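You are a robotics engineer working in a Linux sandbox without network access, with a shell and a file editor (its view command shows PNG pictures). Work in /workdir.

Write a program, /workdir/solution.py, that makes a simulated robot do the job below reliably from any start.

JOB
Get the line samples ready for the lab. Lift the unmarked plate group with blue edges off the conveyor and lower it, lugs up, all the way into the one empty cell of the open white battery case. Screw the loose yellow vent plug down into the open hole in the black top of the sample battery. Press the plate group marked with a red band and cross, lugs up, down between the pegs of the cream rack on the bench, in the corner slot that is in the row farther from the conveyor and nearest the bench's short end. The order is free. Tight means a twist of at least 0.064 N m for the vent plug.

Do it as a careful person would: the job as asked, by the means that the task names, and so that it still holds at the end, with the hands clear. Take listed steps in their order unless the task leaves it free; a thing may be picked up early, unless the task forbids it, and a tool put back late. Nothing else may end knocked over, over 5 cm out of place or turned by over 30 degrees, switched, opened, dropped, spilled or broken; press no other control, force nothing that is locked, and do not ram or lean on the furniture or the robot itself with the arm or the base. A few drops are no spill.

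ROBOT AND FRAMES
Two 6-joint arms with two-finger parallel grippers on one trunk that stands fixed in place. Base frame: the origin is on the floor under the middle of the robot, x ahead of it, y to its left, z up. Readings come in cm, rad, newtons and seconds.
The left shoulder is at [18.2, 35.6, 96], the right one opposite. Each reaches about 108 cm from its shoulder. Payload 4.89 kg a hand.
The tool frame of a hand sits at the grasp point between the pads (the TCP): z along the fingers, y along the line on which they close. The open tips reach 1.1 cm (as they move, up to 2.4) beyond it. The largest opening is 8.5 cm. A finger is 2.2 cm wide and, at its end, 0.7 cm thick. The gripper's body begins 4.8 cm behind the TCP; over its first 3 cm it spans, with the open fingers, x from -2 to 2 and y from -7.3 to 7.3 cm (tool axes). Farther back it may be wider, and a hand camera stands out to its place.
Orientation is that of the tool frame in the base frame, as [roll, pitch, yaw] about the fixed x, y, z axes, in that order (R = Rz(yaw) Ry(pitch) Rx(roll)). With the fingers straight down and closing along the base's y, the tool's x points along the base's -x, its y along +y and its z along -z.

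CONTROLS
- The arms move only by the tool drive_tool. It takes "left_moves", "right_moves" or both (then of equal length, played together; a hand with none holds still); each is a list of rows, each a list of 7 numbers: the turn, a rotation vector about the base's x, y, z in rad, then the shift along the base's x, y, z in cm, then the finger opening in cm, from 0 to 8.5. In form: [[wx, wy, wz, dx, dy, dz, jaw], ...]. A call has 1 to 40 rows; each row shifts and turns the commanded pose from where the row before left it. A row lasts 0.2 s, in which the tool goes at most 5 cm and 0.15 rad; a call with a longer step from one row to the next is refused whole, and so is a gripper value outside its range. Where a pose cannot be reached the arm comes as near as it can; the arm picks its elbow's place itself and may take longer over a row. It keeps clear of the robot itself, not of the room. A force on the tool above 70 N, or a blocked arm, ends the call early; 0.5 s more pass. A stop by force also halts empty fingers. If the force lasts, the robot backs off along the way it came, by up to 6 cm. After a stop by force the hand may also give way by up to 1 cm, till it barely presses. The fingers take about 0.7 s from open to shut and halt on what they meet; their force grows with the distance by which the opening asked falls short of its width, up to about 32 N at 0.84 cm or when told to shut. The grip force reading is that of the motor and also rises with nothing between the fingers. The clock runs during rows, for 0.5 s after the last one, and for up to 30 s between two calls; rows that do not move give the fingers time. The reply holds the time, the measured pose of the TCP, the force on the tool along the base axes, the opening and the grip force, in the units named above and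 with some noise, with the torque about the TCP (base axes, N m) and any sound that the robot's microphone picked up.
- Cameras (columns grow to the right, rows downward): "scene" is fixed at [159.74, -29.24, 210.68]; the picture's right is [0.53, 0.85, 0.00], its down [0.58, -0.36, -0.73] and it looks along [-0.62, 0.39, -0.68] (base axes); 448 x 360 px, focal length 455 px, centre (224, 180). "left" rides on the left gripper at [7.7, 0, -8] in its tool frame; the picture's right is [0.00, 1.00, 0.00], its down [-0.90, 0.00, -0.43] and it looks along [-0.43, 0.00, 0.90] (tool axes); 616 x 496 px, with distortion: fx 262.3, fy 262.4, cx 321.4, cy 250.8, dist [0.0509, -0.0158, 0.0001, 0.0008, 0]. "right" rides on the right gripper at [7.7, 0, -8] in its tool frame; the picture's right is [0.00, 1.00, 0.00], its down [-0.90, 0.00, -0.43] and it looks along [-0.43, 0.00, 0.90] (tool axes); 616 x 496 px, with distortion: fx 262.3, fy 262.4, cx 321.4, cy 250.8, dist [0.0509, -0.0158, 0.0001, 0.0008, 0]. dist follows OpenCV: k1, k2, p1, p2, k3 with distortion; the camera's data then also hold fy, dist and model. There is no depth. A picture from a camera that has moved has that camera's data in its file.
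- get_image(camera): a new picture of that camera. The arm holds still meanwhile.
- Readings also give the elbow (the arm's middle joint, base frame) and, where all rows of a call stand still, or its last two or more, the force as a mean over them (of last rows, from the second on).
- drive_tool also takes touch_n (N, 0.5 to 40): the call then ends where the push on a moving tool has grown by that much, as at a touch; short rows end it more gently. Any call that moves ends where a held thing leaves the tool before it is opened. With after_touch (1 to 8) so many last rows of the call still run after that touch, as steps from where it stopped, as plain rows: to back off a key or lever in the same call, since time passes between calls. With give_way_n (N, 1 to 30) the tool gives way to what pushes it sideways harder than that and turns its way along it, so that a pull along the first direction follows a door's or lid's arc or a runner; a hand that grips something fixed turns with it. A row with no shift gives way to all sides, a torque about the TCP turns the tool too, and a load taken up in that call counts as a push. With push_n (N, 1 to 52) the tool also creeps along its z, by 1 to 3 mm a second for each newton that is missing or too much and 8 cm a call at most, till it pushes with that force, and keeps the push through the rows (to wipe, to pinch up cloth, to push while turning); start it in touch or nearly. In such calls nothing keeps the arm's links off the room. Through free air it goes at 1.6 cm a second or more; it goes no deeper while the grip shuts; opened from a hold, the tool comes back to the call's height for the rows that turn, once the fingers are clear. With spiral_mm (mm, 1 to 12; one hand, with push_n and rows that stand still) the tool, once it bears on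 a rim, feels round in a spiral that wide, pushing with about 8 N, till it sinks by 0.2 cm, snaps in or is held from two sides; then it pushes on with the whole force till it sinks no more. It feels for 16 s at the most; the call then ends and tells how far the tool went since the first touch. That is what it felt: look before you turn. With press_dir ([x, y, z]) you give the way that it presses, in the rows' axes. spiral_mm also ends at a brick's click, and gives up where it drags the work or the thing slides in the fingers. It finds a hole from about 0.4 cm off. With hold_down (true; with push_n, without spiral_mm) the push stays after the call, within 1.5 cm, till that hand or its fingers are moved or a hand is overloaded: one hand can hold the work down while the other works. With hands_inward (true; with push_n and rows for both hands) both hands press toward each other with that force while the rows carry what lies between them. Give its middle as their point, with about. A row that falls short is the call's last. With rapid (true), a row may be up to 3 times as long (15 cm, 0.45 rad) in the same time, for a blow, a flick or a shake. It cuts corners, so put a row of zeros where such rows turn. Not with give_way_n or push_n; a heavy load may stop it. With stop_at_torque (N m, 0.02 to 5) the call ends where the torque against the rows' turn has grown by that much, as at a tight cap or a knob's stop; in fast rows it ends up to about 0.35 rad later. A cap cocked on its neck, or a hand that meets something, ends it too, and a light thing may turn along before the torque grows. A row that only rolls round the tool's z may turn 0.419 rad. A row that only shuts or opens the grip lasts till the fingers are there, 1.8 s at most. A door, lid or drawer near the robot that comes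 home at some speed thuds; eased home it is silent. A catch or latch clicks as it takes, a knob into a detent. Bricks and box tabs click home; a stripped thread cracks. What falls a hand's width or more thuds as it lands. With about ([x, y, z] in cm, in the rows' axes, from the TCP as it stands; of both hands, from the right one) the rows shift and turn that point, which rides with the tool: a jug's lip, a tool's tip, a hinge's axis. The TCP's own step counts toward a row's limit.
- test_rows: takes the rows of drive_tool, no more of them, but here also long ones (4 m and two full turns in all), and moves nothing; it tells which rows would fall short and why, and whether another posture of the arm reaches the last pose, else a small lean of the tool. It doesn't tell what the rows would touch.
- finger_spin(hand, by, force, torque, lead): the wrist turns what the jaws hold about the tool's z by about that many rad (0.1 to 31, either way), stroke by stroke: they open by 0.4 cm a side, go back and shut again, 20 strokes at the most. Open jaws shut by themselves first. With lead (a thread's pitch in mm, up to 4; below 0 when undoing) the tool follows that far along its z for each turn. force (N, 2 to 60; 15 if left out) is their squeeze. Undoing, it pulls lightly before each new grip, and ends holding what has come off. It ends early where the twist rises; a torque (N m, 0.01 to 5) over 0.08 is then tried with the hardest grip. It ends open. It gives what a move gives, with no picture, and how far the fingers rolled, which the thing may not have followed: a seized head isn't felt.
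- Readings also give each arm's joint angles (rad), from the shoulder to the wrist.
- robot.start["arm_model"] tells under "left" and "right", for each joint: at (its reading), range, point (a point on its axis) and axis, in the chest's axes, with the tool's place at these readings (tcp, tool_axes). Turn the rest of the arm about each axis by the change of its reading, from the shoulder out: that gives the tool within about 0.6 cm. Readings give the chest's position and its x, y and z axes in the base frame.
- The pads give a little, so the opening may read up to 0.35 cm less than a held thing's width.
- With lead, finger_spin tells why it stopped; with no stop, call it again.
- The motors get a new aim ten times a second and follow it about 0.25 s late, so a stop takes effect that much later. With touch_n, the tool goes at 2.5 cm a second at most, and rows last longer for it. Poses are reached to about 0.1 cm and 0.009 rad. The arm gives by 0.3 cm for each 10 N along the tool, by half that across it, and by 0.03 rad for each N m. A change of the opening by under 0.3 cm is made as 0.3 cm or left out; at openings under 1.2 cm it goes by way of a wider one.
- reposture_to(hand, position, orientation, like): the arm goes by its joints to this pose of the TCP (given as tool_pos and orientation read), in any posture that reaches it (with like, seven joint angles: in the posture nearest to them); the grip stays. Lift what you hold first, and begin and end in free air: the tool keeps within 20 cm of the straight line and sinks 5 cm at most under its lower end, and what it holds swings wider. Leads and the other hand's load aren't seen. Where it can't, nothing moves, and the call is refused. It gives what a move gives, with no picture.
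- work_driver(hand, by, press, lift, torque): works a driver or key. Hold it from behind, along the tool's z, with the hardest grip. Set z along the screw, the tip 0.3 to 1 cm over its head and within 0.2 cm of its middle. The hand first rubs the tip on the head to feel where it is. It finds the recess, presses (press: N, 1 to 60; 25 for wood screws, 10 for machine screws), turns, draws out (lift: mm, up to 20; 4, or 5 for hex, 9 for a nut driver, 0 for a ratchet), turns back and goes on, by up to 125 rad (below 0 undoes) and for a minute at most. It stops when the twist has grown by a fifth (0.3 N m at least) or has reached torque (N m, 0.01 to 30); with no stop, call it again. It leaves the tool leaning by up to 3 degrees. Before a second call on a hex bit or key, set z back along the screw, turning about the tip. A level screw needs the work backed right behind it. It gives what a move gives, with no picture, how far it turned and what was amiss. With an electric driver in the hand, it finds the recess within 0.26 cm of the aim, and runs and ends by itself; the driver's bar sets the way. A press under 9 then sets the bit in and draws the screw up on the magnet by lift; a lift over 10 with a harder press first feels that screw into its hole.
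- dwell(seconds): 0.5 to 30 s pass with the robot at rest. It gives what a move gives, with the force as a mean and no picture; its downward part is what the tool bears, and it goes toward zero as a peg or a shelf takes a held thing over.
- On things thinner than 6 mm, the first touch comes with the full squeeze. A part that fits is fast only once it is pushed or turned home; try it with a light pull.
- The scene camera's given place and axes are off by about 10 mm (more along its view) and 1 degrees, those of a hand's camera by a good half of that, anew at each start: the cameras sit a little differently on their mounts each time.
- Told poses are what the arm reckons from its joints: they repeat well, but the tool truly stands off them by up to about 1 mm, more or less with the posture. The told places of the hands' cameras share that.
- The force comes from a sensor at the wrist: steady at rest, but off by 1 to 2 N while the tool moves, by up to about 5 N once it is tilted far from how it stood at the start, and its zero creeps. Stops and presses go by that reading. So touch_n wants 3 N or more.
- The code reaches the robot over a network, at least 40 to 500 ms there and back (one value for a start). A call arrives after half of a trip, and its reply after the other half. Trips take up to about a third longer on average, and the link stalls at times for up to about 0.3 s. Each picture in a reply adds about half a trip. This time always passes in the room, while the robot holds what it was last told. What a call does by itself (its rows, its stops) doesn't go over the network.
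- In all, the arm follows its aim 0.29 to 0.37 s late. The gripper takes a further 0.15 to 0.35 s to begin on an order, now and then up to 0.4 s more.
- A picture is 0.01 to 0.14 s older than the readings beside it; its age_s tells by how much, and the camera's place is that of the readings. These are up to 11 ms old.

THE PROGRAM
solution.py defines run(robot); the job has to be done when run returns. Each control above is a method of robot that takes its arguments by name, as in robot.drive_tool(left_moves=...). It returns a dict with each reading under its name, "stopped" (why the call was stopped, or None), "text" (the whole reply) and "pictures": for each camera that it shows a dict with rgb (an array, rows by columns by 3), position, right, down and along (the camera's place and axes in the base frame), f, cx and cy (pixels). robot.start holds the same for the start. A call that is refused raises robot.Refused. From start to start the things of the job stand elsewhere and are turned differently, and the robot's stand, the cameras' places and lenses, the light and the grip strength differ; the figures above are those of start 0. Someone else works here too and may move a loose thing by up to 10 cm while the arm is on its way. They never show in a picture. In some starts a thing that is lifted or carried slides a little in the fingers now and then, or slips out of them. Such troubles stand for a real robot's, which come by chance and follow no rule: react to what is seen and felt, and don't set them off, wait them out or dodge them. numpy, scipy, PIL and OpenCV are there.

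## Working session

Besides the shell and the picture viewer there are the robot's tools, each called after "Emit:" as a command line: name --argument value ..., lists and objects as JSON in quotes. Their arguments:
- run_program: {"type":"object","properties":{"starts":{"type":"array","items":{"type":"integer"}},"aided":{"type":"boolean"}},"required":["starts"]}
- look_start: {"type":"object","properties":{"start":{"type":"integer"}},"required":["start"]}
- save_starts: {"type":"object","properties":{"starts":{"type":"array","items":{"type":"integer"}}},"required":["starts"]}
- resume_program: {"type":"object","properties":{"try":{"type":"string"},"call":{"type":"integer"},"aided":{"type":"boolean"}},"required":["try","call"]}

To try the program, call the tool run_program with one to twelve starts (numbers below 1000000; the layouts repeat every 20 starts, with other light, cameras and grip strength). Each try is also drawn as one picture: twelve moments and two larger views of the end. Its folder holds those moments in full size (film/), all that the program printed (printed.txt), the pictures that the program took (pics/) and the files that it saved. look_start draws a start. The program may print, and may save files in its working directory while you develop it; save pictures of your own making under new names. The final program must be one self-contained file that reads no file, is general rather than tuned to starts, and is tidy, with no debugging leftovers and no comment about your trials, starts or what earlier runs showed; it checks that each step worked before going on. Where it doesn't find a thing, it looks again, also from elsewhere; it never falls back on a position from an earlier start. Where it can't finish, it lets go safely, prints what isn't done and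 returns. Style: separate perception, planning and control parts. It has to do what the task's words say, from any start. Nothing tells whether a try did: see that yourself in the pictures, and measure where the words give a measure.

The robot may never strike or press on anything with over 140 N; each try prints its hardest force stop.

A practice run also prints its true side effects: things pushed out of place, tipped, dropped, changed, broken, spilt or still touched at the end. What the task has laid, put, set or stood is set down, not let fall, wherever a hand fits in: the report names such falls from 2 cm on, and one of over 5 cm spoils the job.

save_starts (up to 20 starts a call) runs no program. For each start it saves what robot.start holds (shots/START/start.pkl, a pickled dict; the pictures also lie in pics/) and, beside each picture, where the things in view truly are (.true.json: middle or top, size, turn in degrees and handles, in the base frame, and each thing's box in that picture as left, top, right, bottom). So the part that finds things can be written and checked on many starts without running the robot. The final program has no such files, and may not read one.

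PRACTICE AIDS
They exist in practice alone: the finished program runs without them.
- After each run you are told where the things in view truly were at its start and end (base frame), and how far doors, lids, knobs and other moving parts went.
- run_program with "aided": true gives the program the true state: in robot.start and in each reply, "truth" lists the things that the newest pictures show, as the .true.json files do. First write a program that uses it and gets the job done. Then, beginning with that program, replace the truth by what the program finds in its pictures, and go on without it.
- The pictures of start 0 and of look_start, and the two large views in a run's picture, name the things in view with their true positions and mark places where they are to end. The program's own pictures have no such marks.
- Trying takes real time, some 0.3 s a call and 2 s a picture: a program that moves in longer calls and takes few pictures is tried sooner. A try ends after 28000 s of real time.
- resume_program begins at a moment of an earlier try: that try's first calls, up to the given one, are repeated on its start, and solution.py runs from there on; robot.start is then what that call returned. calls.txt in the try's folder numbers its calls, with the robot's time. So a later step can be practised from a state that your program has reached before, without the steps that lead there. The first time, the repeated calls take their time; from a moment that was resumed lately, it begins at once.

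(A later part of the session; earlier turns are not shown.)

View /workdir/runs/053_start200/film.png

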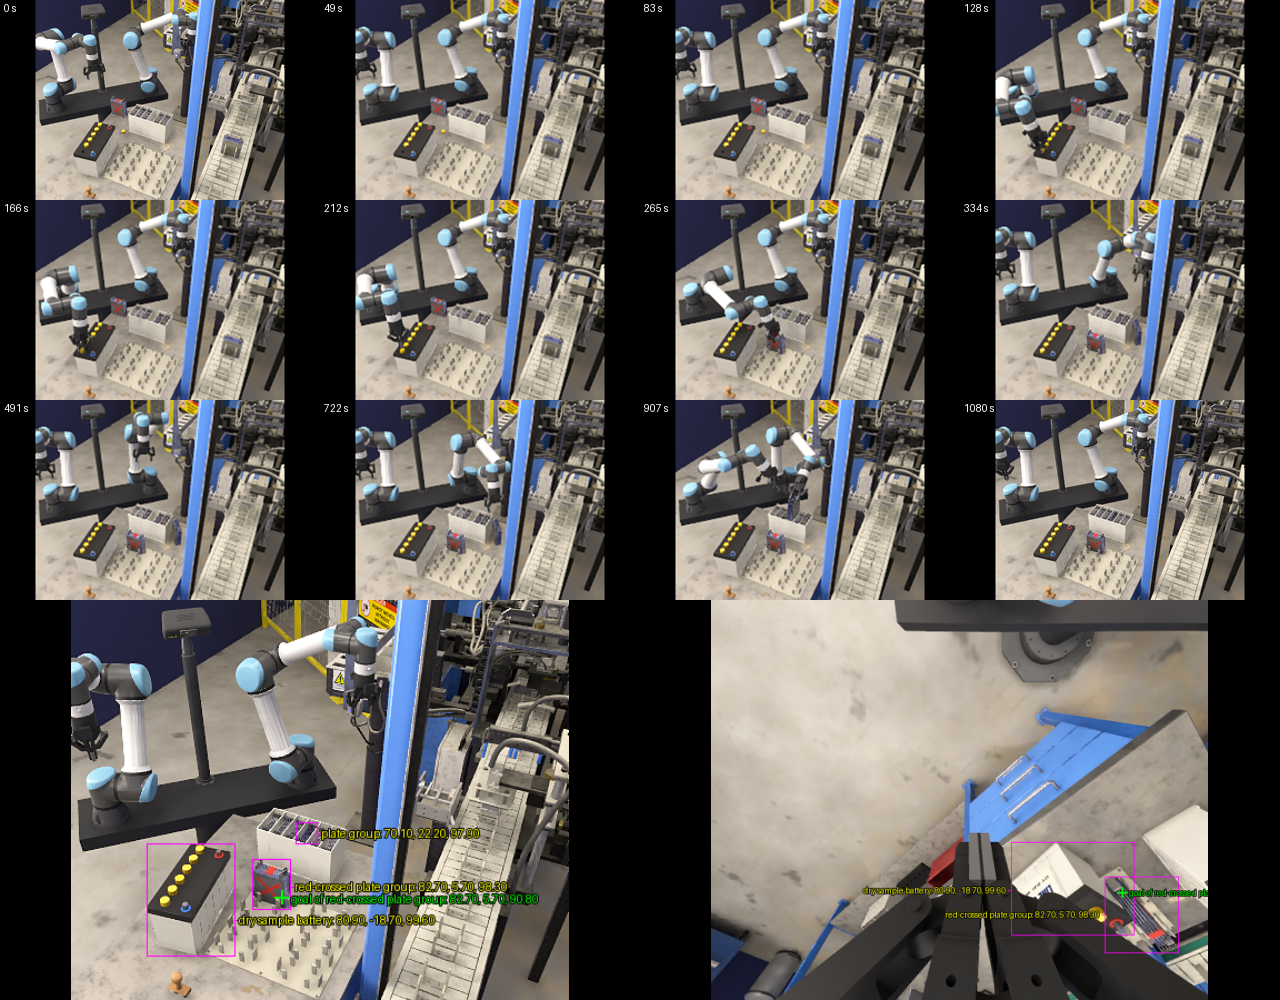

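View /workdir/runs/053_start201/film.png

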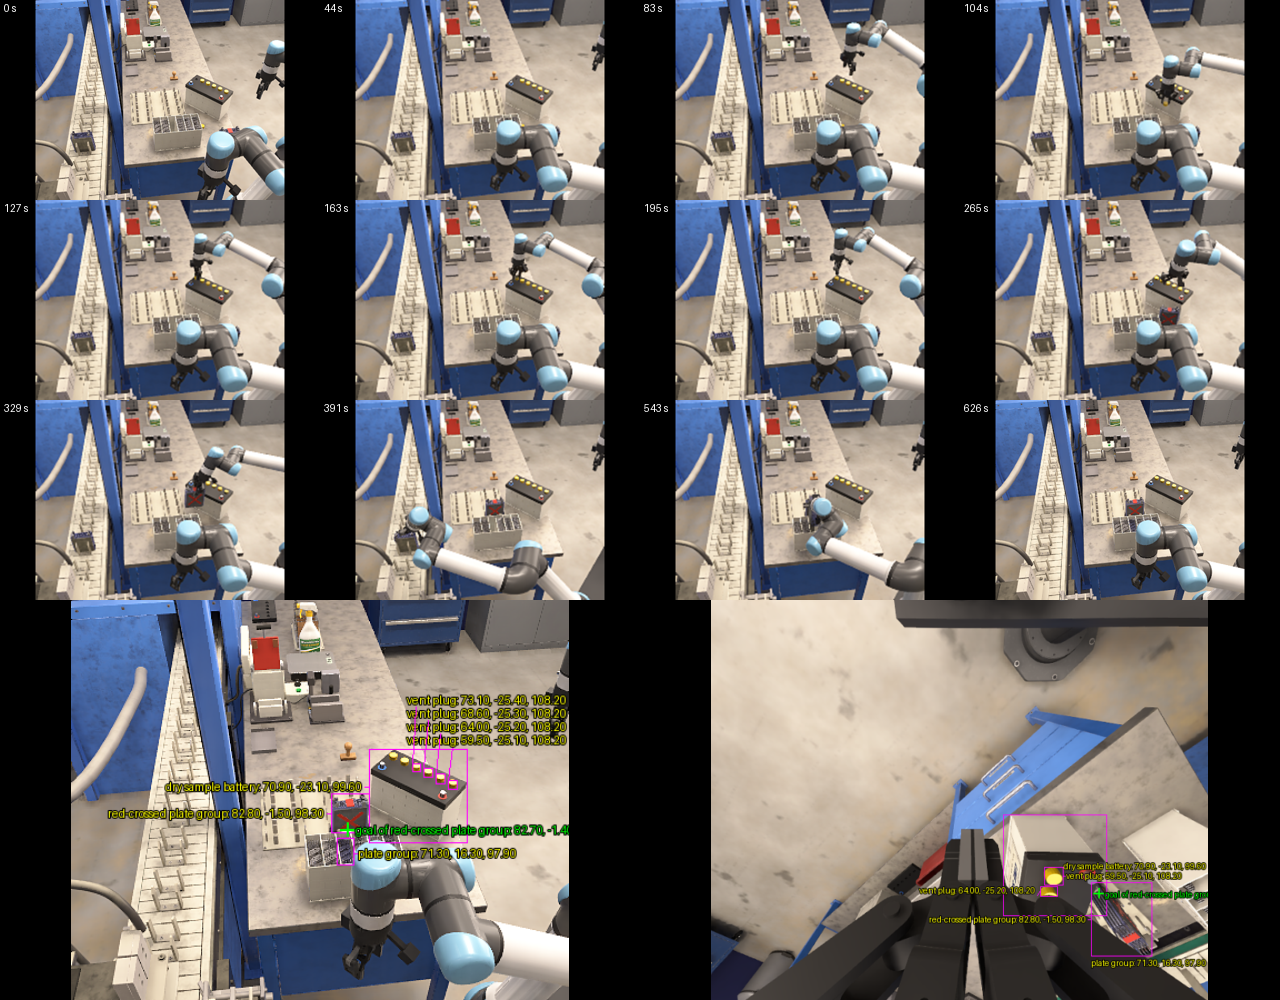

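```bash
cd /workdir && for s in 196 197 198 199 200 201 202 203 204 205 206 207; do echo "=== $s"; cmp runs/053_start$s/solution.py solution.py; cat runs/053_start$s/printed.txt | cut -c1-220; done
```

```text
=== 196
The vent plug is down to within 0.02 cm and has taken a twist of 0.38 N m.
Trying to lower the blue-edged plate group into the case: the left hand stopped in row 7 (left hand): the held thing left the tool; the commanded pose is now the measured one.
The job is done.
=== 197
The vent plug is down to within 0.00 cm and has taken a twist of 0.44 N m.
Trying to press the red-marked plate group into the rack: the right hand stopped in row 7 (right hand): the held thing left the tool; the commanded pose is now the measured one.
The job is done.
=== 198
The vent plug is down to within 0.02 cm and has taken a twist of 0.29 N m.
The job is done.
=== 199
The vent plug is down to within 0.08 cm and has taken a twist of 0.30 N m.
The job is done.
=== 200
The vent plug is down to within 0.01 cm and has taken a twist of 0.29 N m.
Trying to lower the blue-edged plate group into the case: the left hand stopped in row 14 (left hand): the held thing left the tool; the commanded pose is now the measured one.
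Trying to lower the blue-edged plate group into the case: the blue-edged plate group was not found.
Trying to lower the blue-edged plate group into the case: the left hand stopped in row 4 (left hand): the held thing left the tool; the commanded pose is now the measured one.
Trying to lower the blue-edged plate group into the case: the group does not go into the cell.
The job is done.
=== 201
The vent plug is down to within 0.05 cm and has taken a twist of 0.62 N m.
Trying to press the red-marked plate group into the rack: the right hand stopped in row 10 (right hand): the held thing left the tool; the commanded pose is now the measured one.
Trying to lower the blue-edged plate group into the case: the left hand stopped in row 9 (left hand): the held thing left the tool; the commanded pose is now the measured one.
Trying to lower the blue-edged plate group into the case: the left hand stopped in row 12 (left hand): the held thing left the tool; the commanded pose is now the measured one.
The job is done.
=== 202
The vent plug is down to within 0.03 cm and has taken a twist of 0.28 N m.
The job is done.
=== 203
The vent plug is down to within 0.01 cm and has taken a twist of 0.57 N m.
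The job is done.
=== 204
The vent plug is down to within 0.04 cm and has taken a twist of 0.47 N m.
The job is done.
=== 205
The vent plug is down to within 0.00 cm and has taken a twist of 0.77 N m.
The job is done.
=== 206
The vent plug is down to within 0.00 cm and has taken a twist of 0.13 N m.
The job is done.
=== 207
The vent plug is down to within 0.04 cm and has taken a twist of 0.34 N m.
The job is done.
```

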